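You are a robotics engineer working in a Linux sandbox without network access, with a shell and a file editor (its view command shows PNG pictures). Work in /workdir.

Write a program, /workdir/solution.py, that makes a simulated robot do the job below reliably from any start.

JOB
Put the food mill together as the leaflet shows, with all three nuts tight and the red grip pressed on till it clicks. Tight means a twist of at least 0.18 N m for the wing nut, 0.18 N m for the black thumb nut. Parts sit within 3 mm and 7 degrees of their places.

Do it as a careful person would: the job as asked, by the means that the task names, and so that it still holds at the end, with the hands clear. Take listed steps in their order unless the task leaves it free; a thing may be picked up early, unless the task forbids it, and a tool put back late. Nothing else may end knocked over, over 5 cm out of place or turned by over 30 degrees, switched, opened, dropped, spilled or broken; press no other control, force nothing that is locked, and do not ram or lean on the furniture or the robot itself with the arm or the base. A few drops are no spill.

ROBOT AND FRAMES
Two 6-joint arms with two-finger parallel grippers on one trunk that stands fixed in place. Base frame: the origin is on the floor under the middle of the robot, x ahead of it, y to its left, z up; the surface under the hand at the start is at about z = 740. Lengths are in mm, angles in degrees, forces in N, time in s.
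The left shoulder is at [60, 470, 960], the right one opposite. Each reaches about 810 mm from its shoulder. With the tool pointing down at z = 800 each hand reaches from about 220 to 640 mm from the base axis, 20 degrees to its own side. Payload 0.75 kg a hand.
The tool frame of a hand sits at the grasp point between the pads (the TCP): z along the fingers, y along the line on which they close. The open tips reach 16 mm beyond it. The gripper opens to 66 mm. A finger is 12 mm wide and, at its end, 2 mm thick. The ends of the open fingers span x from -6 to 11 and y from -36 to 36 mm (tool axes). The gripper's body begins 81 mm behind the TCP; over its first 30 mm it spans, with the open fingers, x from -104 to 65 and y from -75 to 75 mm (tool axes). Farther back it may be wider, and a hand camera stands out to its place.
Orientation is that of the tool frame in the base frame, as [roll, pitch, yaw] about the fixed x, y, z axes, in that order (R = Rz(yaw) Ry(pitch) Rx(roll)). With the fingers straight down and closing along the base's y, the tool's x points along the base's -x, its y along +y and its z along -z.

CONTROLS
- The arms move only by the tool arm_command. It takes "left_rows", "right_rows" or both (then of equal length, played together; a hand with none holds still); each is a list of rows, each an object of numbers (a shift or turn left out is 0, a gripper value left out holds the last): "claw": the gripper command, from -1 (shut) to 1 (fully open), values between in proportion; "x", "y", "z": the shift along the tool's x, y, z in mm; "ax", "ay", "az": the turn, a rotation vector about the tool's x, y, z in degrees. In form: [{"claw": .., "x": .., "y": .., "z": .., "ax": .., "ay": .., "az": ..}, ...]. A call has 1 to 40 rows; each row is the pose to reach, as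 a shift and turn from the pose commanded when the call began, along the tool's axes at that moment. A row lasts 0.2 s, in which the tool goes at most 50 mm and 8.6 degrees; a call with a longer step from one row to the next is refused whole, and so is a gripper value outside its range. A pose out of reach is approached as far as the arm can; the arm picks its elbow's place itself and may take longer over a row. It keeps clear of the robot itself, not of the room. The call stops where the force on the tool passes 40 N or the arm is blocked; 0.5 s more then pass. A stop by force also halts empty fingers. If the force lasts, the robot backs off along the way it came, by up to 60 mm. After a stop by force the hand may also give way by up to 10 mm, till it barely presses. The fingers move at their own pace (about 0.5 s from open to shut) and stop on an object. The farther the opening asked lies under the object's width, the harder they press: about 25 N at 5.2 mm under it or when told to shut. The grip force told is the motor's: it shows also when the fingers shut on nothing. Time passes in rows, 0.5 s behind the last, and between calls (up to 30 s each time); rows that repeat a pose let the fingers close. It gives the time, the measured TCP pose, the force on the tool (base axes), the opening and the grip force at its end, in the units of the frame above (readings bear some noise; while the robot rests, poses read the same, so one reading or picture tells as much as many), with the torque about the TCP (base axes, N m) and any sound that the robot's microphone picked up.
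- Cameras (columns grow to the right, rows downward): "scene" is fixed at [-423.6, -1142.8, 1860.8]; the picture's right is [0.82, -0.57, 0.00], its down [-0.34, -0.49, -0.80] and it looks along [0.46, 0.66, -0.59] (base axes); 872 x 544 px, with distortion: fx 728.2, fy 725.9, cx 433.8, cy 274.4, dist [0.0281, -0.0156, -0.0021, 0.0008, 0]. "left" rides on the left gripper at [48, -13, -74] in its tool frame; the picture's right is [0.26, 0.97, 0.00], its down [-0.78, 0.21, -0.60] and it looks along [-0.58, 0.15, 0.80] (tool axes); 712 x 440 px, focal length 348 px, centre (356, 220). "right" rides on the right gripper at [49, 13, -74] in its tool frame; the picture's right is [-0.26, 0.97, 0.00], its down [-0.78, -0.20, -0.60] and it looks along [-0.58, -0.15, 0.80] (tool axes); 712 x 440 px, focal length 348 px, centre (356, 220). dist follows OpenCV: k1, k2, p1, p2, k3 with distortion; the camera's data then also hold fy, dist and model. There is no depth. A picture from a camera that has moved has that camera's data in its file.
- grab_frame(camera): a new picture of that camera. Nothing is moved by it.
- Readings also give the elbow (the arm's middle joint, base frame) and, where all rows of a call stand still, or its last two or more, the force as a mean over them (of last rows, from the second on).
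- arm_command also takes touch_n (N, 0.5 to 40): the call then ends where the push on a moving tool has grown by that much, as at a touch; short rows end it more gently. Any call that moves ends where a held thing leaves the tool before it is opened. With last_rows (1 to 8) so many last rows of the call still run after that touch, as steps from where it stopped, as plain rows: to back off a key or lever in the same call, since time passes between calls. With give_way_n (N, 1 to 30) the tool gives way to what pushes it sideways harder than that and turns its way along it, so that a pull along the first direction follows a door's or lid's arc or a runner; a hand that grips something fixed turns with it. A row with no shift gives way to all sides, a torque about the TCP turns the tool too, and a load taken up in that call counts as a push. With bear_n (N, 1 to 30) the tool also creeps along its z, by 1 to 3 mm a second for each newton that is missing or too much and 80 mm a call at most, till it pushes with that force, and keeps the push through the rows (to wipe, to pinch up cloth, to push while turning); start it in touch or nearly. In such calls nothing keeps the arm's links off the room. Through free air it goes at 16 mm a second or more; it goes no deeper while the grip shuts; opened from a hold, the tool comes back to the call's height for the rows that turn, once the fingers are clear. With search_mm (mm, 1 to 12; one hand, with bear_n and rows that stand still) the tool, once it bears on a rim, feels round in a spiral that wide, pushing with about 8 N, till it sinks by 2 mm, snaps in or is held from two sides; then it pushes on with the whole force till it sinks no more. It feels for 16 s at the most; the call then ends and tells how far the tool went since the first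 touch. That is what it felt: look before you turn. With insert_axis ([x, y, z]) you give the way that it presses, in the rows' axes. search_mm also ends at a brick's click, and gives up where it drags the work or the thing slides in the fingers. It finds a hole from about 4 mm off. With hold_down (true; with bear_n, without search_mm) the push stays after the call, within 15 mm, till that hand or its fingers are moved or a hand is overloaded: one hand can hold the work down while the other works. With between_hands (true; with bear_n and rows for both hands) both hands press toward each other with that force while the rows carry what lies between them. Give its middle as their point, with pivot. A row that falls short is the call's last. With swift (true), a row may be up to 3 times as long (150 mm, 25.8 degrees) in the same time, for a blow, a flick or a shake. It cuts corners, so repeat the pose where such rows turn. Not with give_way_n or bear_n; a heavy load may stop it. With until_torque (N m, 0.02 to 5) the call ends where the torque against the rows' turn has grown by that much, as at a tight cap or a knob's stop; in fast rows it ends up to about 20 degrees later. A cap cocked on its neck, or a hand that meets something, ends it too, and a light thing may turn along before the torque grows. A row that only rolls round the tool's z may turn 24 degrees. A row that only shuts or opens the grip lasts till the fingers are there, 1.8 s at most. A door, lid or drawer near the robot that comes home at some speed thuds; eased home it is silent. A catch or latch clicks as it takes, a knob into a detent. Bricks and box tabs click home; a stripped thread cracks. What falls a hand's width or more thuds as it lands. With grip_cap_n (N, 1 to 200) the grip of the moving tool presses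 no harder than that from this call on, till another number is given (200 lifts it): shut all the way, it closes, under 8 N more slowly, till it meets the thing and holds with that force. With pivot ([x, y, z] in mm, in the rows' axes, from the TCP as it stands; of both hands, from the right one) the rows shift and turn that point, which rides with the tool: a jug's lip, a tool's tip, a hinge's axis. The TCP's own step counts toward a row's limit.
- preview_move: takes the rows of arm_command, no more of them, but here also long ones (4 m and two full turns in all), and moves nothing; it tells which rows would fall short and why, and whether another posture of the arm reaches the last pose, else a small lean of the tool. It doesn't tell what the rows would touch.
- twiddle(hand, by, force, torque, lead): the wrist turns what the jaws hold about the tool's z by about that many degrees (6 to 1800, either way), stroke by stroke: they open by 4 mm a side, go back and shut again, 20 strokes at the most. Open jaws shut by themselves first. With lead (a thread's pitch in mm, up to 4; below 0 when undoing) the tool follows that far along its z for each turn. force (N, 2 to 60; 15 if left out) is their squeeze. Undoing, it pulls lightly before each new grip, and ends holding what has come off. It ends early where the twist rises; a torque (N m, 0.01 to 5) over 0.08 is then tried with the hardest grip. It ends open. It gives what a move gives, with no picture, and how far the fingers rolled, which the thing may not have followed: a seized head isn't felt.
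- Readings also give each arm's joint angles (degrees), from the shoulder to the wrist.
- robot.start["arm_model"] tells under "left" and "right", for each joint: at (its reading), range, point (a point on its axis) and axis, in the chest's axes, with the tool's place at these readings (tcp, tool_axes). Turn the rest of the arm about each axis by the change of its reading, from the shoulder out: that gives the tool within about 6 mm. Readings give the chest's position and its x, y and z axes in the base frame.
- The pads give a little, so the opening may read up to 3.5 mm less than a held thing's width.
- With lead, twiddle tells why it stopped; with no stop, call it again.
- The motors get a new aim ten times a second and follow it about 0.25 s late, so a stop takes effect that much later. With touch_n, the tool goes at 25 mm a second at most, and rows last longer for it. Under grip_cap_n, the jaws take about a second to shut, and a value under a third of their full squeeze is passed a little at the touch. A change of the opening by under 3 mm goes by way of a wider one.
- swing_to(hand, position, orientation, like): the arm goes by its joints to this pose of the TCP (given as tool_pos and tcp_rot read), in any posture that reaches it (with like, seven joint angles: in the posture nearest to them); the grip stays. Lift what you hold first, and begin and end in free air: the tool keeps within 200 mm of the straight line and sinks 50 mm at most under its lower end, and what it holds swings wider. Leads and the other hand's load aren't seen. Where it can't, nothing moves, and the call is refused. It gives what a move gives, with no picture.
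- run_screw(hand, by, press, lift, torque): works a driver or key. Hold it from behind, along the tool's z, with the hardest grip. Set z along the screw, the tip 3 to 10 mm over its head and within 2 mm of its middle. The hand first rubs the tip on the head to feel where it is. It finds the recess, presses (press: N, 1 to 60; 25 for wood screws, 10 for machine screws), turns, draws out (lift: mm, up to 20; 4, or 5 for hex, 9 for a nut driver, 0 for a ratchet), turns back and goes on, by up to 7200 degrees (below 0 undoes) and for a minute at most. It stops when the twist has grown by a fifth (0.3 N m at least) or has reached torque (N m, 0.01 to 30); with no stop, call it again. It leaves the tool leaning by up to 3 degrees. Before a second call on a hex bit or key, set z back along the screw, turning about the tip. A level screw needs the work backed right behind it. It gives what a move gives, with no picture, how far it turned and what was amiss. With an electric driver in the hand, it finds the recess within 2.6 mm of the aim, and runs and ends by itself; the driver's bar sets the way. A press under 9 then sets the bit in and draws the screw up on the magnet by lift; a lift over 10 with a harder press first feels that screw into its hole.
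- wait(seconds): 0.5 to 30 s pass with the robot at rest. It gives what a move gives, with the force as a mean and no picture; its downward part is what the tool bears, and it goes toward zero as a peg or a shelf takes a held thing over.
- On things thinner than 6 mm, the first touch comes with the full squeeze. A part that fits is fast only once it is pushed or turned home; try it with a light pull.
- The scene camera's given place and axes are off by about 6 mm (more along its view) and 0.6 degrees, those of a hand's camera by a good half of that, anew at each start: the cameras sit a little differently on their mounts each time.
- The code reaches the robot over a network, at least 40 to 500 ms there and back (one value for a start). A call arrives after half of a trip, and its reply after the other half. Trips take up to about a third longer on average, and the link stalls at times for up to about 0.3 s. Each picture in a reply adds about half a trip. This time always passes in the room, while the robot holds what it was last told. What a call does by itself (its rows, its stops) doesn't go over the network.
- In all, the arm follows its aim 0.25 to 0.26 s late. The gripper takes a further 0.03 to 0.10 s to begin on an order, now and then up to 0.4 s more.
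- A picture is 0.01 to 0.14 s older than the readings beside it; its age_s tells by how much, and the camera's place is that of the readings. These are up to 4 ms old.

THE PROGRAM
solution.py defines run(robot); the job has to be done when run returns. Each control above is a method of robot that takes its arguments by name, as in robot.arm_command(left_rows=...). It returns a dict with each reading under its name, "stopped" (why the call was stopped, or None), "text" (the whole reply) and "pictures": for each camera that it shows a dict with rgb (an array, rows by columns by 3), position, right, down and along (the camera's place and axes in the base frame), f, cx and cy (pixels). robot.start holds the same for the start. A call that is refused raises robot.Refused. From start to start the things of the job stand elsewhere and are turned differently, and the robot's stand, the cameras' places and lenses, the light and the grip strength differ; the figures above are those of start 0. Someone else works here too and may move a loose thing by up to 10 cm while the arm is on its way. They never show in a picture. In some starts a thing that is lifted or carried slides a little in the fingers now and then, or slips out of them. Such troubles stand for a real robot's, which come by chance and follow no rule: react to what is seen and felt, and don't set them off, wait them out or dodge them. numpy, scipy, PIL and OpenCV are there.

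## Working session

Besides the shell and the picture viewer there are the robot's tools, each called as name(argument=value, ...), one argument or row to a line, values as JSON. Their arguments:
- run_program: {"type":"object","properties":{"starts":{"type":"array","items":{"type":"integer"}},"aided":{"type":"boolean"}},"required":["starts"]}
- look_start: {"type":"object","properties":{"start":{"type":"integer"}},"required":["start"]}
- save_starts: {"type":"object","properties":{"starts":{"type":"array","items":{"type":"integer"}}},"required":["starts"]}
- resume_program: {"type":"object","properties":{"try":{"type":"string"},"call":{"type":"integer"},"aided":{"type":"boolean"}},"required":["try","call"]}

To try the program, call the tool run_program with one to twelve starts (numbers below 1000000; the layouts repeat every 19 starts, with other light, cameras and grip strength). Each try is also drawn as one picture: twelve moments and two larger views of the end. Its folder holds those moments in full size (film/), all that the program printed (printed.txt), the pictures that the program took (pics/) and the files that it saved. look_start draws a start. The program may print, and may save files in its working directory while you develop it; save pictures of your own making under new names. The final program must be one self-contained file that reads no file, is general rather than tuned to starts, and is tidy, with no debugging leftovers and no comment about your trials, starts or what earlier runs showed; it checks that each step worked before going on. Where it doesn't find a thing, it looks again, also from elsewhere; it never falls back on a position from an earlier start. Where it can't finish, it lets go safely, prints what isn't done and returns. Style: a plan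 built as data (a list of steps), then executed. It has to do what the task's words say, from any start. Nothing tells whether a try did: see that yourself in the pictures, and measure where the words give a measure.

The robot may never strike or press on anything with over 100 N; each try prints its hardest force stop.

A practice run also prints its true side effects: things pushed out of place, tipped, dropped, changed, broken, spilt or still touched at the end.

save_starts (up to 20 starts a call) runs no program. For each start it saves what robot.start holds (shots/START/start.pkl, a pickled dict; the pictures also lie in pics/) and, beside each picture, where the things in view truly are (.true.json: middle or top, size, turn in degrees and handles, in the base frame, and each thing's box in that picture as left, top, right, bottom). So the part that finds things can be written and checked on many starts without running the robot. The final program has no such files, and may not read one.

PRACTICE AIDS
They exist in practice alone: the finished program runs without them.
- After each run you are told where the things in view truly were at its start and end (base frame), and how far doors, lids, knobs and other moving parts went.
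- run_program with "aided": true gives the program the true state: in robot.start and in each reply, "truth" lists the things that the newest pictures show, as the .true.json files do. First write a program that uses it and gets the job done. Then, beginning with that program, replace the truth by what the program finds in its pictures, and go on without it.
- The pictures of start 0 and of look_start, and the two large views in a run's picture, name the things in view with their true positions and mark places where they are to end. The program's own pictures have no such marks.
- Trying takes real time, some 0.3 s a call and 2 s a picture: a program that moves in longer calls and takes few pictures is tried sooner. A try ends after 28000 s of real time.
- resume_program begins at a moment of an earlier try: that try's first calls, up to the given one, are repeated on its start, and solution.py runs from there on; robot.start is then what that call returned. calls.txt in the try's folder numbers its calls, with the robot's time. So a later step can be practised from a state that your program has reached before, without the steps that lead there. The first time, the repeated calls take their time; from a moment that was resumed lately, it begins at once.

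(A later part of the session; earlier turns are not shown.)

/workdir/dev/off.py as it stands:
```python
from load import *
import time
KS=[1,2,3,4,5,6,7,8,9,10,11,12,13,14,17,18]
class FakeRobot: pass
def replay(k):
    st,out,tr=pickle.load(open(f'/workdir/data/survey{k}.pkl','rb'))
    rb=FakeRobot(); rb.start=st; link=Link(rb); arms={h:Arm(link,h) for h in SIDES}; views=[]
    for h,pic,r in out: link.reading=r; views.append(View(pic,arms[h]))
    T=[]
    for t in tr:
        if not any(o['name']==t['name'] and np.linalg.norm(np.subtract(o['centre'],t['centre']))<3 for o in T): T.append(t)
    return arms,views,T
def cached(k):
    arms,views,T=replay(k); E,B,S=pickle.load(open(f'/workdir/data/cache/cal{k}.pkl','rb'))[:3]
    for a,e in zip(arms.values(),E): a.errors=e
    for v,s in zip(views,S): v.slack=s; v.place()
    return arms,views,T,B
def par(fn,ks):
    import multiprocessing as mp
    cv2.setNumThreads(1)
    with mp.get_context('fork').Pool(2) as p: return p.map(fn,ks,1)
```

```bash
cd /workdir && cat src/g_bench.py
```

```text
# ---------------------------------------------------------------- moving about and looking

# x, y, z, yaw and pitch of the left hand; the right one mirrors them.
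HIGH_VIEWS = [(290, 380, 1060, -5, -5), (420, 340, 1050, -20, -5), (520, 420, 1020, -5, 5), (440, 440, 1030, -95, 0),
              (430, 230, 1030, -85, 0), (430, 130, 1010, -35, 15), (300, 220, 1010, -105, -5), (520, 250, 1000, -175, -8)]
LOW_VIEWS = [(330, 300, 935, 65, 20), (570, 290, 935, -30, 20), (300, 110, 935, -70, 10), (450, 470, 935, -130, 20)]
PARTS = {"disc": "disc", "paddle": "paddle", "bar": "bar", "crank": "crank", "grip": "grip", "sleeve": "sleeve",
         "thumb nut": "thumb nut", "first wing nut": "wing nut", "second wing nut": "wing nut"}
CLEAR = 15.0
PLAY = np.array([2.0, 2.0, 0.7])


def steady(path):
    return allowed(np.array(path[-1])) and abs(np.diff(path, axis=0)).max(initial=0) < 0.4


class Bench:
    """The two arms, and what is known of the things on the table."""

    def __init__(self, robot):
        self.link = Link(robot)
        self.arms = [Arm(self.link, name) for name in SIDES]
        kinds = {"left board": "board", "right board": "board", "peg": "peg", "leaflet": "leaflet", "hopper": "hopper", **PARTS}
        self.things = {name: Thing(name, kind) for name, kind in kinds.items()}
        self.hopper, self.top = self.things["hopper"], None
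        self.random, self.failures, self.shunned = np.random.default_rng(0), 0, []

    def other(self, arm):
        return self.arms[arm is self.arms[0]]

    def nearest(self, point):
        return min(self.arms, key=lambda arm: np.linalg.norm(point - shoulder(arm.side)))

    def scenery(self, *but):
        return scenery(self.things.values(), but)

    def boards(self):
        return scenery(thing for thing in self.things.values() if thing.kind == "board")

    def uprights(self, *but):
        return scenery((thing for thing in self.things.values() if thing.kind != "board"), but)

    def mill(self):
        return [self.hopper] + [thing for thing in self.things.values() if thing.fitted]

    def loose(self):
        return [self.things[name] for name in PARTS if not self.things[name].fitted]

    def obstacles(self, *but):
        return [TABLE, ROOM] + self.scenery(*but)

    def whim(self, count):
        """Small random costs, so that after a failure things are tried another way."""
        return self.random.uniform(0, min(self.failures, 3), count)

    def dislike(self, tools):
        """A cost for those of the tool poses that lie near one at which something went wrong."""
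        return sum(2.0 * (np.linalg.norm(tools[:, :3, 3] - pose[:3, 3], axis=1) < 45)
                   * (np.linalg.norm(tools[:, :3, :3] - pose[:3, :3], axis=(1, 2)) < 0.45) for pose in self.shunned)

    def route(self, arm, goal, opening):
        """Joint paths that lead up, across and down to the goal, no higher than is needed."""
        start, other = arm.tool(), self.other(arm)
        fixed, levels = self.obstacles() + other.bulk(other.tool()), (start[2, 3], goal[2, 3])

        def free(path, width, margin):
            return steady(path) and all(clearance(arm.bulk(arm.tool_at(joints), width), fixed, margin) >= margin
                                        for joints in path[::-1])

        def way_up(pose, width, level, margin):
            if level <= pose[2, 3]:
                return [arm.joints_for(pose)]
            margin = clearance(arm.bulk(pose, width), fixed, margin + 2) - 2
            ways = [Z] + [-pose[:3, 2]] * int(10 < tilt(pose @ DOWN) < 65) + [Z + 0.3 * spin[:3, 0] for spin in spins(60)]
            paths = (arm.line(pose, arm.drawn_in(frame(way * (level - pose[2, 3]) / way[2]) @ pose)) for way in ways)
            return next(([arm.joints_for(pose)] + path for path in paths if free(path, width, margin)), None)

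        for margin, level in product((CLEAR, 5), sorted([max(levels), *min(levels) + np.arange(0, 300, 20)])):
            up = way_up(start, arm.opening, level, margin)
            down = up and way_up(goal, opening, level, margin)
            if down:
                count = int(abs(down[-1] - up[-1]) @ (550, 550, 450, 200, 200, 100) / 20) + 2
                across = list(np.linspace(up[-1], down[-1], count))
                if free(across, opening, margin):
                    return up[1:], across, down[::-1][1:]
        raise Trouble(f"the {arm.name} hand has no free way")

    def travel(self, arm, goal, opening=None):
        if arm.adrift:
            arm.anchor()
        up, across, down = self.route(arm, goal, arm.opening if opening is None else opening)
        if up:
            arm.follow(up, 22)
        arm.follow(across, 25 if arm.load else 36, opening)
        if down:
            arm.follow(down, 18)

    def park(self, arm):
        place = frame((270, 480 * arm.side, 1080)) @ DOWN
        if np.linalg.norm(difference(arm.tool(), place) / spread(40, 15)) > 1:
            self.travel(arm, place)
            arm.anchor()

    def go(self, arm, goal, opening=None):
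        """Takes a hand to the goal, once the other one is out of the way."""
        self.park(self.other(arm))
        self.travel(arm, goal, opening)

    def survey(self, arm, stations):
        views = []
        for x, y, z, yaw, pitch in stations:
            tool = frame(np.r_[x, y * arm.side, z] + 8 * self.whim(3)) @ pointing(yaw * arm.side, pitch)
            if allowed(arm.joints_for(tool)) and clearance(hand(tool, FULL_OPENING), self.obstacles(), 20) >= 20:
                self.go(arm, tool, FULL_OPENING)
                views.append(arm.look())
        return views

    def views_of(self, point, radius, *but):
        """Close views from two sides of what lies within radius of the point."""
        arm = self.nearest(point)
        arm = self.other(arm) if arm.load else arm
        azimuth, fixed, views = heading(point - shoulder(arm.side)), self.obstacles(), []
        cover = self.uprights(*but)
        for side in (-1, 1) if arm.side * arm.joints()[5] > 0 else (1, -1):
            choices = np.array(list(product(range(20, 160, 20), range(0, 60, 12), 55 + 0.7 * radius + np.array([0, 30, 70, 130]))))
            tools = np.array([frame(point) @ pointing(azimuth, pitch) @ turn(Z, side * roll) @ shift(x=0.4 * back - 18, z=-back)
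                              for roll, pitch, back in choices])
            costs = arm.strain(tools) + abs(choices - (60, 0, 0)) @ (1 / 40, 1 / 30, 1 / 30) + self.whim(len(tools))
            around, eyes = point + grid(0.3 * radius, 0.3 * radius), (tools @ arm.mount())[:, :3, 3]
            costs += sum((40 - angle_between(eyes - point, view.eye - point)).clip(0) / 6 for view in views)
            for tool in tools[cheapest(costs, len(costs))]:
                if (clearance(hand(tool, FULL_OPENING), fixed, CLEAR + 3) >= CLEAR + 3
                        and hidden(around, (tool @ arm.mount())[:3, 3], cover).mean() < 0.3):
                    self.go(arm, tool, FULL_OPENING)
                    views.append(arm.look())
                    break
        return views

    def find_loose(self, views):
        """Checks the loose parts that these views show, and finds those that are missing."""
        boards, standing = self.boards(), self.uprights(*self.loose())
        odds, seen = clutter(views, boards, standing)
        if self.top is None:
            self.top = table_top(seen & (odds < 0.3), self.things["leaflet"].pose)
        marked = cv2.morphologyEx(np.uint8((odds > 0.5) & self.top), cv2.MORPH_OPEN, np.ones((2, 2))) > 0
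        for part in self.loose():
            near = showing(views, part.middle, 4, standing) if part.pose is not None else []
            if len(near) > 2:
                fit = align(near, part.shape, part.pose, LYING, 2, self.scenery(part))
                part.pose, part.last_seen = fit.pose if fit.share > 0.3 else None, part.middle
        for part in self.loose():
            if part.pose is None and all(arm.load is not part for arm in self.arms):
                unclaimed = marked & ~grown(footprint(scenery(self.loose())), 1)
                fit = find_part(views, part.kind, unclaimed, boards, self.uprights(), thorough=part.last_seen is not None)
                part.pose = fit and fit.pose

    def search(self, part):
        """Looks for a part that is not where it was: round its last place first, then all over the table."""
        first, views = self.arms[0], []
        if part.last_seen is not None:
            first = self.nearest(part.last_seen)
            self.find_loose(self.views_of(np.r_[part.last_seen[:2], TABLE_Z], 170, *self.things.values()))
        for arm in (first, self.other(first)):
            if part.pose is None and not arm.load:
                views += self.survey(arm, HIGH_VIEWS + LOW_VIEWS)
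                self.refit_mill(showing(views, self.hopper.pose[:3, 3] + RIM_Z * Z, 4))
                self.find_loose(views)
        if part.pose is None:
            raise Trouble(f"the {part.name} is not to be seen")

    def locate(self, part):
        """Measures from close by how a loose part lies, after searching for it if need be."""
        for _ in range(3):
            if part.pose is None:
                self.search(part)
            views, others = self.views_of(part.middle, part.shape.radius, part), self.scenery(part)
            for view in views:
                view.play = PLAY
            anew = fit_part(views, part.kind, (part.middle + grid(8, CELL))[:, :2], self.boards(), others, self.failures > 0)
            fit = likeliest([align(views, part.shape, part.pose, LYING, 2.5, others)] + [anew] * (anew is not None))
            for view in views:
                view.move(fit.pose @ inverse(*scan([view], part.shape, [fit.pose], grid(4, 1), 1, 1, others)))
            fit = align(views, part.shape, fit.pose, LYING, 1.5, others)
            if fit.share > least_share(part.kind) and has_colour(views, part.kind, fit.pose):
                part.pose = rested(views, part.shape, fit, self.boards(), others)
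                return
            part.pose, part.last_seen = None, part.middle
        raise Trouble(f"the {part.name} is not where it seemed to be")

    def move_mill(self, pose):
        """Takes this as the hopper's pose; what is fitted to it or lies on it goes along."""
        change = pose @ inverse(self.hopper.pose)
        perched = [part for part in self.loose() if part.pose is not None and part.span[0] > TABLE_Z + 30]
        for thing in self.mill() + perched:
            thing.pose = change @ thing.pose

    def fit_mill(self, views, start):
        """Fits the hopper, together with the bar once that lies on it, from this pose."""
        change, bar = start @ inverse(self.hopper.pose), self.things["bar"]
        riders = [(bar.shape, change @ bar.pose)] if bar.fitted else []
        others = [(thing.shape, change @ thing.pose) for thing in self.mill()[1:] if thing is not bar] + self.scenery(*self.mill())
        return align(views, self.hopper.shape, start, spread((3, 3, 1.2), (0.2, 0.2, 0.8)), 2, others, riders=riders)

    def mill_in(self, view):
        """The mill's pose in one view, off by the few millimetres that the arm's posture errs; None if it is not there."""
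        known = self.hopper.pose
        fits = [self.fit_mill([view], known)]
        if fits[0].length < 400 or fits[0].length < 800 and fits[0].share < FOUND:
            return known
        levels = [shift(z=z) @ stood(known) for z in range(-4, 9, 2)]
        starts = scan([view], self.hopper.shape, levels, grid(6, 1.5), 1.5, 4, self.scenery(self.hopper))
        starts += [known @ spin @ shift(x=2.7) @ inverse(spin) for spin in spins(60)]
        fits += [self.fit_mill([view], start) for start in starts]
        scores = [fit.share - np.linalg.norm(difference(fit.pose, known)[:3]) / 100 for fit in fits]
        return fits[np.argmax(scores)].pose if max(scores) > FOUND - 0.02 else None

    def follow_mill(self, view):
        """Makes sure that the mill is where it should be before a hand comes close."""
        pose = self.mill_in(view)
        if pose is None:
            self.seek_mill()
            raise Trouble("the mill was not where it had been")
        self.move_mill(pose)

    def track_swing(self, view, pinch):
        """Follows the hopper as it swings about the place where the fingers pinch its rim."""
        poses = [frame(pinch) @ turn(Z, yaw) @ frame(-pinch) @ self.hopper.pose for yaw in np.arange(-12, 12.1, 0.75)]
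        starts = scan([view], self.hopper.shape, poses, grid(4.5, 1.5), 1.5, 3, self.scenery(self.hopper))
        fit = best_fit([self.fit_mill([view], start) for start in starts])
        if fit.share > FOUND:
            self.move_mill(fit.pose)

    def refit_mill(self, views):
        """Finds the mill again, which may have been pushed or turned, in views that show much of it."""
        pose, others = stood(self.hopper.pose), self.scenery(self.hopper)
        near, = scan(views, RIM, [pose], grid(24, 3), 3, 1)
        near = stood(align(views, RIM, near, ON_TABLE, 3).pose)
        starts = scan(views, FITTINGS, [near @ turn(Z, yaw) for yaw in np.arange(-20, 20, 0.8)], np.zeros((1, 3)), 1.5, 2, others)
        fits = [self.fit_mill(views, start) for start in [pose, near] + starts]
        fit = max(fits, key=lambda fit: fit.share - abs(difference(fit.pose, pose)[5]) / 20)
        if fit.share > FOUND:
            self.move_mill(fit.pose)
        return fit.share > FOUND

    def seek_mill(self):
        """Looks from high up for the mill, which is not where it was."""
        centre = self.hopper.pose[:3, 3] + RIM_Z * Z
        views = self.views_of(centre, 260, *self.things.values())
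        if views and not self.refit_mill(views):
            fit = find_hopper(views, centre[:2], 130)
            if fit.share < 0.3:
                raise Trouble("the hopper is not to be seen")
            self.move_mill(fit.pose)
            self.refit_mill(views)

    def look_at_mill(self, point, radius):
        """Views of what lies round this point of the mill, which is found anew in them."""
        local = apply(inverse(self.hopper.pose), point)
        views = self.views_of(point, radius, *self.mill()[1:], *self.loose())
        if not self.refit_mill(views):
            self.seek_mill()
            views = self.views_of(apply(self.hopper.pose, local), radius, *self.mill()[1:], *self.loose())
            self.refit_mill(views)
        for view in views:
            pose = self.mill_in(view)
            if pose is not None:
                view.move(self.hopper.pose @ inverse(pose))
        return views

    def refit_on_mill(self, views, part, turns=0):
        """Follows a fitted part that has a little play, or may have turned by up to `turns` degrees.

        The crank droops as long as its nut is loose.
        """
        others, pose = self.scenery(part), part.pose
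        doubt, droops = spread((0.8, 0.8, 0.3), (0.2, 0.2, 3)), [turn(Y, 0)] + [turn(Y, 3)] * (part.kind == "crank")
        fits = [best_fit([align(views, part.shape, pose @ droop, doubt, 1.2, others) for droop in droops])]
        if turns and KINDS[part.kind].period:
            poses = [pose @ turn(Z, yaw) @ droop for yaw, droop in product(range(-turns, turns, 2), droops)]
            found = scan(views, part.shape, poses, grid(1, 1), 1.5, 3, others)
            fits += [align(views, part.shape, start, doubt, 1.2, others) for start in found]
        fit = best_fit(fits, lead=0.04)
        if fit.share > 0.25:
            part.pose = flush(fit.pose, pose)

    def check_grip(self, arm):
        """Measures how the load sits in the fingers, in which it may have slid. Gives the view past the load."""
        view, part = arm.look(), arm.load
        if arm.opening < arm.hold.width - 5:
            raise Slipped(f"the {part.name} is gone from the fingers")
        tool, axes, others = view.tool, view.tool[:3, :3], self.scenery()
        firm, loose = spread((0.7, 0.3, 0.7), (0.7, 1.5, 0.7)), spread((2, 0.3, 2), (1.5, 4, 1.5))
        fit = best_fit([align([view], part.shape, tool @ shift(x=x) @ arm.taken, firm, 1.2, others, axes)
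                        for x in (0, -2, 2, -4, 4)], lead=0.03)
        slides = [([0], [0], firm), (range(-60, 61, 3), [0], loose), (range(-24, 25, 3), range(-45, 46, 5), loose)]
        for pitches, yaws, doubt in slides:
            if len(yaws) > 1 and (fit.share > 0.5 or not KINDS[part.kind].period):
                break
            poses = [tool @ turn(Y, pitch) @ arm.taken @ turn(Z, yaw) for pitch, yaw in product(pitches, yaws)]
            found = scan([view], part.shape, poses, grid(9, 1.5)[:, [0, 2, 1]] @ axes.T, 1.5, 3, others)
            slid = best_fit([align([view], part.shape, pose, doubt, 1.5, others, axes) for pose in found])
            turned = np.degrees(np.linalg.norm(difference(slid.pose, fit.pose)[3:]))
            if slid.share > max(fit.share + 0.08 + min(turned / 100, 0.1), 0.3):
                fit, arm.taken = slid, inverse(tool) @ slid.pose
        if fit.share > 0.25:
            arm.grip = inverse(tool) @ fit.pose
        view.cover([(part.shape, tool @ arm.grip)])
        return view


def flush(pose, seat):
    """The pose, set square on the plane of the seat."""
    local = inverse(seat) @ pose
    return seat @ shift(*local[:2, 3]) @ turn(Z, heading(local[:3, 0]))


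def cheapest(costs, count):
    order = np.argsort(costs)[:count]
    return order[np.isfinite(costs[order])]
```

```bash
cd /workdir && cat src/f_parts.py && cat src/h_plan.py
```

```text
# ---------------------------------------------------------------- the parts

Hold = namedtuple("Hold", "height width yaw step")
Kind = namedtuple("Kind", "period colour footprint tips_up rests holds")

# period: the turn about its axis after which a part looks the same (0: any).  footprint: in mm2.
# tips_up: from how far over it falls back upright.  rests: the ways it can lie, as (tilt, spin about its axis).
# holds: where on its axis the fingers take it, how wide it is there, and from which sides (yaw, then every step).
KINDS = {
    "disc": Kind(0, "steel", 7800, 12, [(0, 0)], [Hold(11, 13.8, 0, 15)]),
    "paddle": Kind(360, "steel", 6000, 24, [(0, 0)] + [(115, spin) for spin in range(0, 360, 60)],
                   [Hold(62, 11.6, 0, 15), Hold(73, 11.6, 0, 15)]),
    "bar": Kind(180, "steel", 5400, 24, [(0, 0)], [Hold(3.9, 22.2, 0, 180)]),
    "crank": Kind(360, "steel", 1600, 36, [(0, 0), (90, 0), (90, 180), (90, 90), (172, 90)],
                  [Hold(7, 19.8, 0, 180), Hold(12.5, 19.8, 90, 180), Hold(15.5, 19.8, 90, 180)]),
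    "grip": Kind(0, "red", 550, 12, [(0, 0), (80, 0), (180, 0)], [Hold(27, 27, 0, 15)]),
    "sleeve": Kind(0, "black", 480, 12, [(0, 0), (90, 0)], [Hold(31, 21.6, 0, 15), Hold(21, 21.6, 0, 15)]),
    "thumb nut": Kind(0, "black", 600, 36, [(0, 0), (92, 0), (180, 0)], [Hold(7.5, 25.5, 0, 15)]),
    "wing nut": Kind(180, "steel", 220, 36, [(0, 0), (121, 0), (90, 25), (90, -25), (45, 90), (180, 0)],
                     [Hold(4.5, 13.8, 0, 180), Hold(10, 31.4, 90, 180), Hold(7, 13.8, 0, 180), Hold(13, 31.4, 90, 180),
                      Hold(11, 30.6, 65, 180), Hold(11, 30.6, 115, 180)]),
}
LYING = spread((20, 20, 2), (6, 6, 20))
FOUND = 0.42


def laid(shape, pose, place, boards):
    """The pose with the shape's middle over that place, let down on what lies under it."""
    pose = frame(np.r_[place[:2] - apply(pose, shape.middle)[:2], 0]) @ pose
    points = apply(pose, shape.cloud)
    return shift(z=(ground(points, boards) - points[:, 2]).max()) @ pose


def rested(views, shape, fit, boards, others):
    """The pose of a fit, put right by the way in which the shape comes to rest, as far as the views agree."""
    middle = apply(fit.pose, shape.middle)
    arms = apply(fit.pose, shape.cloud) - middle
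    axes = np.c_[np.linalg.svd(arms[:, :2], full_matrices=False)[2], [0, 0]]
    axes /= [[np.sqrt((np.cross(axis, arms) ** 2).sum(1).mean())] for axis in axes]
    steps = grid(3.61, 0.2)[:, :2]
    poses = np.array([laid(shape, frame(axes=rotation(step @ axes)) @ fit.pose, middle, boards) for step in steps])
    rises = carried(poses, shape.middle[None])[:, 0, 2] - middle[2]
    best = (rises + 0.05 * (steps ** 2).sum(1)).argmin()
    calm = align(views, shape, shift(z=-rises[best]) @ poses[best], spread(3, (0.003, 0.003, 3)), 1.5, others)
    drop = (laid(shape, calm.pose, apply(calm.pose, shape.middle), boards) - calm.pose)[2, 3]
    return shift(z=drop / 2) @ calm.pose if calm.share > 0.8 * fit.share and abs(drop) < 6 else fit.pose


def lies(kind, place, boards):
    """The poses in which a part may lie at that place: at rest, or leaning off the edge of a board."""
    shape, period, rests = SHAPES[kind], KINDS[kind].period, KINDS[kind].rests
    step = int(np.clip(250 / shape.radius, 3, 15))
    poses = [turn(Z, yaw) @ turn(X, slant) @ turn(Z, spin) for slant, spin in rests
             for yaw in range(0, 360 if slant % 180 else max(period, 1), max(step, 10) if slant else step)]
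    for _, board in boards:
        local = apply(inverse(board), [*place[:2], TABLE_Z])[:2]
        beyond = abs(local) - (105, 155)
        for way in np.flatnonzero((abs(beyond) < 0.7 * shape.radius + 5) & (beyond.max() < shape.radius)):
            edge = np.cross(Z, board[:3, way] * np.sign(local[way]))
            poses += [turn(edge, lean) @ turn(Z, yaw) for lean in (11, 22, 34, 46) if lean * shape.radius < 1700
                      for yaw in range(0, max(period, 1), max(step, 10))]
    return [laid(shape, pose, place, boards) for pose in poses]


def has_colour(views, kind, pose):
    red, light = [], []
    for view in views:
        inside = view.silhouette([(SHAPES[kind], pose)]) & ~view.masked
        red.append(view.red[inside])
        light.append(view.rgb[inside].max(1) / np.percentile(view.rgb[::8, ::8].max(2), 75))
    red, light = np.concatenate([[0], *red]).mean(), np.median(np.concatenate([[0.4], *light]))
    return {"red": red > 0.5, "black": light < 0.47, "steel": red < 0.3 and light > 0.32}[KINDS[kind].colour]


def least_share(kind):
    """How much of a part's outline has to be found; less where its colour tells it from the table."""
    return FOUND if KINDS[kind].colour == "steel" else 0.35


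def likeliest(fits):
    """The best fit; where there is little between them, one that stands upright."""
    return max(fits, key=lambda fit: fit.share + 0.05 * (tilt(fit.pose) < 6))


def props(kind, place, boards):
    """The poses in which a part may lie at that place if something props it up."""
    shape, period = SHAPES[kind], KINDS[kind].period
    return [laid(shape, turn(Z, yaw) @ turn(X, slant) @ turn(Z, spin), place, boards)
            for slant, yaw in product(range(20, 180, 20), range(0, 360, 12))
            for spin in np.arange(0, max(period, 1), 22.5 / np.sin(np.radians(slant)))]


def fit_part(views, kind, cells, boards, others, thorough=False):
    """The best fit of a part whose middle lies over one of these cells; None if it has the wrong colour."""
    def fit_among(poses):
        found = scan(views[:3], shape, poses, np.c_[places - place[:2], 0 * places[:, 0]], step, None, others)
        by_tilt = {round(tilt(pose)): pose for pose in found[::-1]}
        found = [pose for pose in found if by_tilt[round(tilt(pose))] is pose]
        starts = [laid(shape, pose, apply(pose, shape.middle), boards) for pose in found[:3] + [by_tilt[min(by_tilt)]]]
        return likeliest([align(views, shape, pose, LYING, step, others) for pose in found[:1] + starts])

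    shape, place = SHAPES[kind], np.r_[cells.mean(0), TABLE_Z + 10]
    views = showing(views, place, 4, others)
    if len(views) < 2:
        return None
    step = CELL if shape.radius > 30 else CELL / 2
    places = np.unique(np.round((cells[:, None] + grid(CELL, step)[:, :2]).reshape(-1, 2) / step), axis=0) * step
    places = places[np.linalg.norm(places - place[:2], axis=1) < max(30, np.ptp(cells, axis=0).max() / 2 - 0.3 * shape.radius)]
    fit = fit_among(lies(kind, place, boards))
    if thorough and fit.share < 0.55:
        propped = fit_among(props(kind, place, boards))
        fit = propped if propped.share > max(fit.share + 0.1, 0.5) else fit
    return fit if has_colour(views, kind, fit.pose) else None


def patches(marked, smallest):
    count, labels = cv2.connectedComponents(np.uint8(marked))
    return [CELLS[labels == label] for label in range(1, count) if (labels == label).sum() * CELL ** 2 >= smallest]


def find_part(views, kind, marked, boards, others, thorough):
    """The best fit of a part among the marked CELLS, or None."""
    area, best = KINDS[kind].footprint, None
    for cells in sorted(patches(marked, 0.3 * area), key=lambda cells: abs(np.log(len(cells) * CELL ** 2 / area))):
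        fit = fit_part(views, kind, cells, boards, others, thorough)
        if fit and fit.share > (best.share if best else least_share(kind)):
            best = fit
        if best and best.share > 0.6:
            break
    return best


# ---------------------------------------------------------------- choosing grasps and places

Grasp = namedtuple("Grasp", "cost hold pitch pose")
Choice = namedtuple("Choice", "cost index opening")
Way = namedtuple("Way", "cost arm hold start grasp opening target release")
APPROACH, LIFT, HOVER = 35.0, 15.0, 7.0
SPOTS = np.array([frame((x, y, 0)) for x, y in product(range(275, 640, 25), range(-525, 526, 25))])


@cache
def grasps(kind):
    """The tool poses, in the part's frame, at which the fingers can shut on it."""
    found, part = [], [(SHAPES[kind], np.eye(4))]
    for rank, hold in enumerate(KINDS[kind].holds):
        for pitch, beyond in product(range(-175, 176, 7), (8, 5, 3, 2, 1)):
            pose = shift(z=hold.height) @ turn(Z, hold.yaw) @ pointing(0, pitch) @ shift(x=-2.5, z=beyond - 16)
            if (all(clearance(hand(turn(Z, spin) @ pose, hold.width + 4), part, 1) > 0.7 for spin in (0, 180))
                    and clearance(fingers(pose @ shift(z=-2.5), hold.width - 4), part, 1) < 0):
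                found.append(Grasp(rank + min(abs(pitch) / 35, 1.5) ** 2 + 1.2 / beyond, hold, pitch, pose))
    return found


class Planner:
    """Works out how one part can be moved among the other things; with the mill at `mill`, if that is given."""

    def __init__(self, bench, part, mill=None):
        self.bench, self.part = bench, part
        self.grounds, self.others = [TABLE] + bench.boards(), bench.uprights(part)
        if mill is not None:
            self.others = bench.uprights(part, *bench.mill()) + [(bench.hopper.shape, mill), (WHOLE_MILL, mill)]
        self.floors = cv2.erode(heights(bench.boards()), np.ones((3, 3)))
        self.floors[CELLS[..., 0] < STAND_X] = STAND_Z
        self.tops = heights(bench.boards() + self.others)

    def costs(self, arm, tools, lift=LIFT):
        """What it roughly costs to have the tool at each of these poses, back along its axis, and higher by lift."""
        costs, free = np.full(len(tools), np.inf), np.flatnonzero(tools[:, 2, 2] < 0.6)
        for points, under, margin in ((HAND_CORNERS, self.floors, 0.6), (PALM_POINTS, self.tops, 0)):
            points = carried(tools[free], points)
            free = free[(points[..., 2] > at_cells(under, points) + margin).all(1)]
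        if len(free):
            tools = tools[free]
            poses = np.vstack([tools, tools @ shift(z=-APPROACH), shift(z=lift) @ tools])
            costs[free] = arm.strain(poses).reshape(3, -1).max(0) + 1 + tools[:, 2, 2] + self.bench.dislike(tools)
        return costs

    def roomiest(self, tools, costs, width, lift=LIFT):
        """Of these tool poses, the cheapest at which the hand has room to open, shut and back off."""
        best, others = None, self.others + [ROOM]
        for index, (extra, opening) in product(cheapest(costs, 12), ((0, width + 16), (0.8, width + 8))):
            tool, cost = tools[index], costs[index] + extra
            opened = hand(tool, opening)
            if best and best.cost <= cost or clearance(opened + fingers(tool, width + 2), self.grounds, 1) < 0.6:
                continue
            gap = clearance(opened, others, clearance(fingers(tool, width - 3), others, 5) + 1)
            for part in (0.5, 1):
                for pose in (tool @ shift(z=-part * APPROACH), shift(z=part * lift) @ tool):
                    gap = clearance(hand(pose, opening), others, gap) if gap > 1.5 else gap
            if gap > 1.5 and not (best and best.cost < cost + (6 - gap) / 4):
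                best = Choice(cost + (6 - gap) / 4, index, opening)
        return best

    def takes(self, pose):
        """For each arm and grasp that reach the part at that pose: the grasp from every side, and what each side costs."""
        part = self.part
        starts = [pose] + [pose @ shift(z=2 * part.shape.middle[2]) @ DOWN] * (part.kind in ("sleeve", "bar"))
        for arm, start, grasp in product(self.bench.arms, starts, grasps(part.kind)):
            sides = spins(grasp.hold.step) @ grasp.pose
            costs = grasp.cost + self.costs(arm, start @ sides) + self.bench.whim(len(sides))
            if np.isfinite(costs.min()):
                yield arm, start, grasp.hold, sides, costs

    def can_take(self):
        return any(self.roomiest(start @ sides, costs, hold.width) for _, start, hold, sides, costs in self.takes(self.part.pose))

    def carry(self, pose, targets, extras=0.0, lift=LIFT):
        """The best way to take the part from that pose and bring it to one of the targets with one hand, or None."""
        best, rough = None, [(costs.min() + (self.costs(arm, targets @ sides[costs.argmin()], lift) + extras).min(),
                              arm, start, hold, sides, costs) for arm, start, hold, sides, costs in self.takes(pose)]
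        for bound, arm, start, hold, sides, costs in sorted(rough, key=lambda entry: entry[0]):
            if bound > (best.cost - 0.5 if best else 60):
                break
            take = self.roomiest(start @ sides, costs, hold.width)
            if take:
                tools = targets @ sides[take.index]
                put = self.roomiest(tools, self.costs(arm, tools, lift) + extras, hold.width, lift)
                if put and not (best and best.cost < take.cost + put.cost):
                    best = Way(take.cost + put.cost, arm, hold, start, sides[take.index], take.opening,
                               targets[put.index], put.opening)
        return best

    def resting_places(self, rest, keep_off=False):
        """The poses in which the part may be set down in that attitude, and what each costs."""
        shape, on_board = self.part.shape, footprint(self.bench.boards())
        level = np.maximum(distance_from(on_board), distance_from(~on_board))
        room = distance_from(~self.bench.top | keep_off | footprint(self.others))
        poses = (SPOTS[:, None] @ spins(30) @ grounded(shape, rest)).reshape(-1, 4, 4)
        poses[:, 2, 3] += at_cells(self.floors, poses[:, :3, 3])
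        points = carried(poses, shape.cloud[::len(shape.cloud) // 60 + 1])
        free = at_cells(room, points).min(1)
        usable = (at_cells(level, points).min(1) > 10) & (free > 16)
        return poses[usable], (50 - free[usable]).clip(0) / 20

    def onward_costs(self, rest, poses, seats, lift):
        """Roughly what it would cost to bring the part from each of these poses, all in that attitude, to its seat."""
        best, lying = np.full(len(poses), 25.0), grounded(self.part.shape, rest)
        deepest = {(grasp.hold, grasp.pitch, spin): grasp for grasp in grasps(self.part.kind)[::-1]
                   for spin in range(0, 360, max(grasp.hold.step, 90))
                   if apply(lying @ turn(Z, spin) @ grasp.pose, HAND_CORNERS)[:, 2].min() > 0.7}
        for arm, ((_, _, spin), grasp) in product(self.bench.arms, deepest.items()):
            side = turn(Z, spin) @ grasp.pose
            end = self.costs(arm, seats @ side, lift).min()
            if tilt(rest) > 1:
                end = min(end, 9 if abs(grasp.pitch) < KINDS[self.part.kind].tips_up + 50 else 9 + abs(grasp.pitch) / 15)
            if np.isfinite(end):
                best = np.minimum(best, grasp.cost + end + self.costs(arm, poses @ side))
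        return best

    def relay(self, seats=None, lift=LIFT, keep_off=False):
        """The best way to set the part down elsewhere: off the `keep_off` CELLS, or where it is easier to bring to its seat."""
        part, options = self.part, []
        for extra, rest, settles in ways_to_rest(part):
            if any(option.cost < extra + 8 for option in options):
                break
            poses, costs = self.resting_places(rest, keep_off)
            if not len(poses) or self.carry(part.pose, poses[::7]) is None:
                continue
            lying = poses @ inverse(grounded(part.shape, rest)) @ grounded(part.shape, settles)
            onward = 0 * costs if seats is None else self.onward_costs(settles, lying, seats, lift)
            costs = extra + costs + onward + np.linalg.norm(poses[:, :2, 3] - part.pose[:2, 3], axis=1) / 400
            for _ in range(5):
                good = cheapest(costs + self.bench.random.uniform(0, 6, len(costs)), 500)
                way = self.carry(part.pose, poses[good], costs[good]) if len(good) else None
                if way is None:
                    break
                apart = np.linalg.norm(poses - way.target, axis=(1, 2))
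                following = seats is None or self.carry(lying[apart.argmin()], seats, lift=lift)
                options.append(way if following else way._replace(cost=way.cost + 8))
                if following:
                    break
                costs[apart < 30] = np.inf
        return min(options, key=lambda option: option.cost, default=None)


def grounded(shape, rest):
    """The shape in that attitude, with its middle over the origin and its lowest point level with it."""
    return shift(*-apply(rest, shape.middle)[:2], -apply(rest, shape.corners)[:, 2].min()) @ rest


def ways_to_rest(part):
    """How a part may be set down: the cost, the attitude in which it is let go, and the one in which it comes to rest."""
    kind, now = KINDS[part.kind], tilt(DOWN if part.pose is None else part.pose)
    for slant in range(0, kind.tips_up + 1, 12):
        yield (slant > 0) + slant / 12, turn(X, slant), np.eye(4)
    for slant, spin in kind.rests[1:]:
        rest = turn(X, slant) @ turn(Z, spin)
        if slant < now + 15:
            yield 5, rest, rest
        if slant < now - 45 and kind.period < 360:
            yield 6, turn(X, 20) @ rest, rest


FEET = np.array([(85 * x, 85 * y, 0) for x in (-1, 1) for y in (-1, 1)])
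HANDLE = np.linspace((100, 0, 0), (175, 0, 0), 4)


def slid(pose, steps):
    """The pose after each of these steps on the table (x, y and degrees)."""
    angles = np.radians(steps[..., 2]) + np.arctan2(pose[1, 0], pose[0, 0])
    poses = np.zeros((*angles.shape, 4, 4)) + stood(pose)
    poses[..., :2, 3] += steps[..., :2]
    poses[..., :2, :2] = np.moveaxis([[np.cos(angles), -np.sin(angles)], [np.sin(angles), np.cos(angles)]], (0, 1), (-2, -1))
    return poses


def upright_strain(arm, points):
    tools = np.zeros((len(points), 4, 4)) + pointing(-40 * arm.side)
    tools[:, :3, 3] = points
    return arm.strain(tools)


def slides(bench, steps):
    """The hopper's paths for these steps; whether its feet keep to bare table; and, by part, whether it is in the way."""
    def nears(points, marked, limit):
        room = at_cells(distance_from(marked), points)
        return (room < np.minimum(room[:, :1] - 2, limit)).any((1, 2))

    paths, moving = slid(bench.hopper.pose, steps[:, None] * np.linspace(0, 1, 13)[:, None]), steps.any(1)
    feet, handles, blocked = carried(paths, FEET), carried(paths, HANDLE), {}
    uneven = ~bench.top | footprint(bench.boards())
    free = ~nears(feet, uneven, 16) & ((at_cells(distance_from(uneven), feet[:, -1]).min(1) >= 16) | ~moving)
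    for part in bench.loose():
        if part.pose is not None:
            marked, top = footprint(scenery([part])), part.span[1] - TABLE_Z
            blocked[part] = (nears(feet, marked, 18) | nears(handles, marked, 24 * (top > 85))
                             | nears(paths[..., None, :3, 3], marked, min(45 + 0.75 * top, 125) * (top > 34)))
    return paths, free, blocked


def reach_cost(arm, points):
    """What it costs to lean the hand as far as it must to reach these points."""
    beyond = np.linalg.norm(points[:, :2] - shoulder(arm.side)[:2], axis=1) - 570
    return (beyond.clip(0, 170) / 115) ** 2


def plan_hopper(bench, reluctance, shunned):
    """Where the hands can work on the hopper: the first stretch of the way there, the place, and the parts in the way.

    reluctance is what it costs to move it at all; it is kept away from the shunned poses.
    """
    ranges = range(-220, 141, 10), range(-160, 161, 10), range(-90, 91, 10)
    steps = np.array(list(product(*ranges)), float)
    goals, moved = slid(bench.hopper.pose, steps), np.hypot(*steps[:, :2].T)
    costs = steps.any(1) * (2 + moved / 140 + abs(steps[:, 2]) / 70 + 0.5 * ((moved > 45) | (abs(steps[:, 2]) > 25)))
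    centres, *studs = carried(goals, np.array([(0, 0, 170), (0, STUD_Y, 165), (0, -STUD_Y, 165)])).swapaxes(0, 1)
    for points in (centres, *studs):
        costs += 1.5 * np.minimum(*(upright_strain(arm, points) for arm in bench.arms))
    for part in bench.loose():
        if part.pose is not None:
            arm = bench.nearest(part.middle)
            costs += 0.5 * sum(reach_cost(arm, points) for points in (studs if part.kind == "wing nut" else [centres]))
            costs += (200 - np.linalg.norm(centres[:, :2] - part.middle[:2], axis=1)).clip(0, 70) / 35
            if part.kind == "bar":
                costs += 0.5 * np.min([arm.strain(goals @ shift(z=160) @ pointing(yaw, pitch) @ shift(z=-14)) + (pitch / 35) ** 2
                                       for yaw in (90, -90) for pitch in range(0, 29, 7)], axis=0).clip(None, 12)
    nearby = gaussian_filter(costs.clip(None, 25).reshape(*map(len, ranges)), (0.5, 0.5, 0.35)).ravel()
    costs = np.where(steps.any(1), np.maximum(costs, nearby) + reluctance, costs)
    for pose in shunned:
        costs[(abs(goals - pose)[:, :2] < (0.35, 0.35, 1, 30)).all((1, 2))] += 20
    steps, costs = steps[np.isfinite(costs)], costs[np.isfinite(costs)]
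    (paths, free, blocked), moving = slides(bench, steps), steps.any(1)
    costs = np.where(free, costs + 2 * sum(blocked.values()) + moving * bench.whim(len(steps)) / 2, np.inf)
    for best in cheapest(costs, 40):
        for path in (paths[best], paths[best, :9], paths[best, :6]) if moving[best] else [paths[best, :1]]:
            if len(path) == 1 or plan_drag(bench, path):
                return path, paths[best, -1], [part for part in blocked if blocked[part][best]]
    raise Trouble("there is no place for the hopper within reach")


def plan_parking(bench, part):
    """A path for the hopper that leaves a hand room to take the part."""
    steps = np.array(list(product(range(-150, 151, 30), range(-120, 121, 30), range(-60, 61, 30))), float)
    paths, free, blocked = slides(bench, steps)
    apart = np.linalg.norm(paths[:, -1, :2, 3] - part.middle[:2], axis=1)
    costs = np.hypot(*steps[:, :2].T) / 80 + abs(steps[:, 2]) / 50 + (260 - apart).clip(0) / 25 + bench.whim(len(steps))
    for path in paths[cheapest(np.where(free & ~np.any(list(blocked.values()), axis=0), costs, np.inf), 40)]:
        if plan_drag(bench, path) and Planner(bench, part, path[-1]).can_take():
            return path
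    raise Trouble(f"no hand can take the {part.name} as it lies")


def plan_drag(bench, path):
    """The arm, and its grasp on the rim, that slide the hopper along the path; or None."""
    options, mill = [], bench.mill()
    for arm, angle, flip in product(bench.arms, (30, 45, 60, 120, 135, 150, 180, 210, 225, 240, 300, 315, 330), (90, -90)):
        grasp = turn(Z, angle) @ shift(x=91, z=105) @ turn(Y, 33) @ pointing(flip)
        tools = np.vstack([path[:1] @ grasp @ shift(z=-50), path @ grasp, path[-1:] @ grasp @ shift(z=-50)])
        options.append((arm.strain(tools).max() + bench.whim(1)[0], arm, grasp, tools))
    for cost, arm, grasp, tools in sorted(options, key=lambda option: option[0]):
        if (np.isfinite(cost) and steady([arm.joints_for(tool) for tool in tools])
                and all(clearance(hand(tool, 40), bench.obstacles(*mill), 10) >= 10 for tool in tools)
                and all(clearance(hand(tool, 40), scenery(mill, [bench.hopper]) + [ROOM], 4) >= 4 for tool in tools[:2])):
            return arm, grasp
    return None


def plan_post(bench, arm, turning):
    """A pose of the shut hand in the way of the crank, clear of the other hand as it turns at `turning`; or None."""
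    choices = np.array(list(product(range(0, 360, 10), range(-60, 61, 15), (78, 70), (0, 180))))
    tools = np.array([stood(bench.hopper.pose) @ turn(Z, angle) @ shift(x=54, z=136) @ pointing(180 + skew, pitch)
                      @ turn(Z, flip) @ shift(x=-2.5, z=-16) for angle, skew, pitch, flip in choices])
    costs = (np.maximum(arm.strain(tools), arm.strain(shift(z=60) @ tools)) + (choices[:, 1] / 50) ** 2
             + (78 - choices[:, 2]) / 10 + choices[:, 3] / 180 + bench.whim(len(tools)))
    for tool in tools[cheapest(costs, 400)]:
        if (clearance(hand(tool, 0), [(TURNING_HAND, turning)], 8) >= 8
                and all(clearance(hand(shift(z=z) @ tool, 0), bench.obstacles(), 6) >= 6 for z in (0, 20, 40))):
            return tool
    return None
```

```bash
cd /workdir && cat dev/drops.py && cat dev/tr.sh && grep -l "30.6" runs/03[4-8]*/trace.txt | head -20; grep -h "30.6" runs/03[4-8]*/trace.txt | grep -i hold | cut -c1-220 | head -20
```

```text
# drops.py STEP N [REST] : planner test for a part that has fallen near its place in a random attitude
import sys; sys.path.insert(0,'/workdir/dev')
from rv import *
import mill, time, traceback
from off import par
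from pl import desc
K,N=int(sys.argv[1]),int(sys.argv[2]); ONLY=int(sys.argv[3]) if len(sys.argv)>3 else None
RUNS=sorted(os.path.basename(os.path.dirname(f)) for f in glob.glob(f'/workdir/runs/03[45]_*/state{K}.pkl'))
def sbench(run,k):
    st=pickle.load(open(f'/workdir/runs/{run}/state{k}.pkl','rb'))
    n=min(int(f[:4]) for f in os.listdir(rdir(run)+'/ov') if int(f[:4])>st['n'])
    b,me,v=fbench(run,n)
    for name,(p,f) in st['things'].items(): b.things[name].pose,b.things[name].fitted=p,f
    me.load=None
    return b
def f(i):
    rnd=np.random.default_rng(i); run=RUNS[i%len(RUNS)]; b=sbench(run,K); F=PLAN[K].fittings[0]; p=b.things[F.part]
    if p.pose is None: return
    rests=KINDS[p.kind].rests; rests=rests[1:] or rests
    for _ in range(300):
        slant,spin=rests[rnd.integers(len(rests))] if ONLY is None else KINDS[p.kind].rests[ONLY]
        place=p.middle+np.r_[rnd.uniform(-70,70,2),0]
        pose=laid(p.shape,turn(Z,rnd.uniform(0,360))@turn(X,slant)@turn(Z,spin),place,b.boards())
        pts=apply(pose,p.shape.cloud); g=ground(pts,b.boards())
        if np.ptp(g)<1 and at_cells(b.top,pts).all() and clearance([(p.shape,pose)],b.uprights(p),3)>=3: break
    else: return
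    p.pose=pose; out=[]; T0=time.time()
    def relay(b,p,w):
        if w is None: raise Trouble('STUCK')
        out.append(f'R({p.name[:5]} {w.arm.name[0]} h{w.hold.height:.0f} {tilt(w.start@w.grasp@DOWN):.0f}>{tilt(w.target@w.grasp@DOWN):.0f} t{tilt(w.target):.0f})')
        if p.kind!='crank' and tilt(w.target)>40 and min(abs(tilt(w.target)-s) for s,_ in KINDS[p.kind].rests)>.5:
            ax=np.cross(Z,w.target[:3,2]); p.pose=laid(p.shape,turn(unit(ax),-20)@w.target,apply(w.target,p.shape.middle),b.boards()); return
        flat=frame(w.target[:3,3])@turn(Z,heading(w.target[:3,0]))
        p.pose=w.target if tilt(w.target)>40 else laid(p.shape,flat,apply(w.target,p.shape.middle),b.boards())
    def slide(b,path): out.append('S'); b.move_mill(path[-1])
    mill.relay,mill.slide_hopper=relay,slide; b.locate=lambda p:None
    res='FAIL'
    for b.failures in range(1,4):
        try:
            w=mill.choose_way(b,p,F); out.append(f'=> {w.arm.name[0]} c{w.cost:.1f} h{w.hold.height:.0f} {tilt(w.start@w.grasp@DOWN):.0f}>{tilt(w.target@w.grasp@DOWN):.0f}'); res='ok'; break
        except Trouble as e: out.append('X:'+str(e)[:14])
    print(f'{i:3d} {res} {run[-3:]} ({slant},{spin}) @{place[:2].round()} {time.time()-T0:.0f}s',' '.join(out)[:170],flush=True)
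if __name__=='__main__': par(f,range(N))
#!/bin/bash
# tr.sh RUN FROMSTEP [TOSTEP] : compact trace
awk -v a="==== $2 " -v b="==== ${3:-99} " 'index($0,a){p=1} index($0,b){p=0} p' /workdir/runs/$1/trace.txt | grep -v "${EXCL:-  low \| roll }" | sed -E 's/\] [0-9. ]*([0-9]\.[0-9]+ len[0-9]*)/] \1/; s/  +/ /g; s/\[ /[/g' | cut -c1-${W:-175}
runs/034_start106/trace.txt
runs/034_start118/trace.txt
runs/035_start116/trace.txt
runs/035_start123/trace.txt
runs/035_start126/trace.txt
runs/036_start115/trace.txt
runs/036_start121/trace.txt
runs/036_start134/trace.txt
runs/036_start141/trace.txt
runs/036_start143/trace.txt
runs/037_start158/trace.txt
runs/037_start163/trace.txt
runs/038_start166/trace.txt
runs/038_start172/trace.txt
runs/038_start173/trace.txt
[ 161  291s] take sleeve left cost 2.9 hold 31 tilt 48->42 open 38/38 to [396.4  30.6 810. ] t0
```

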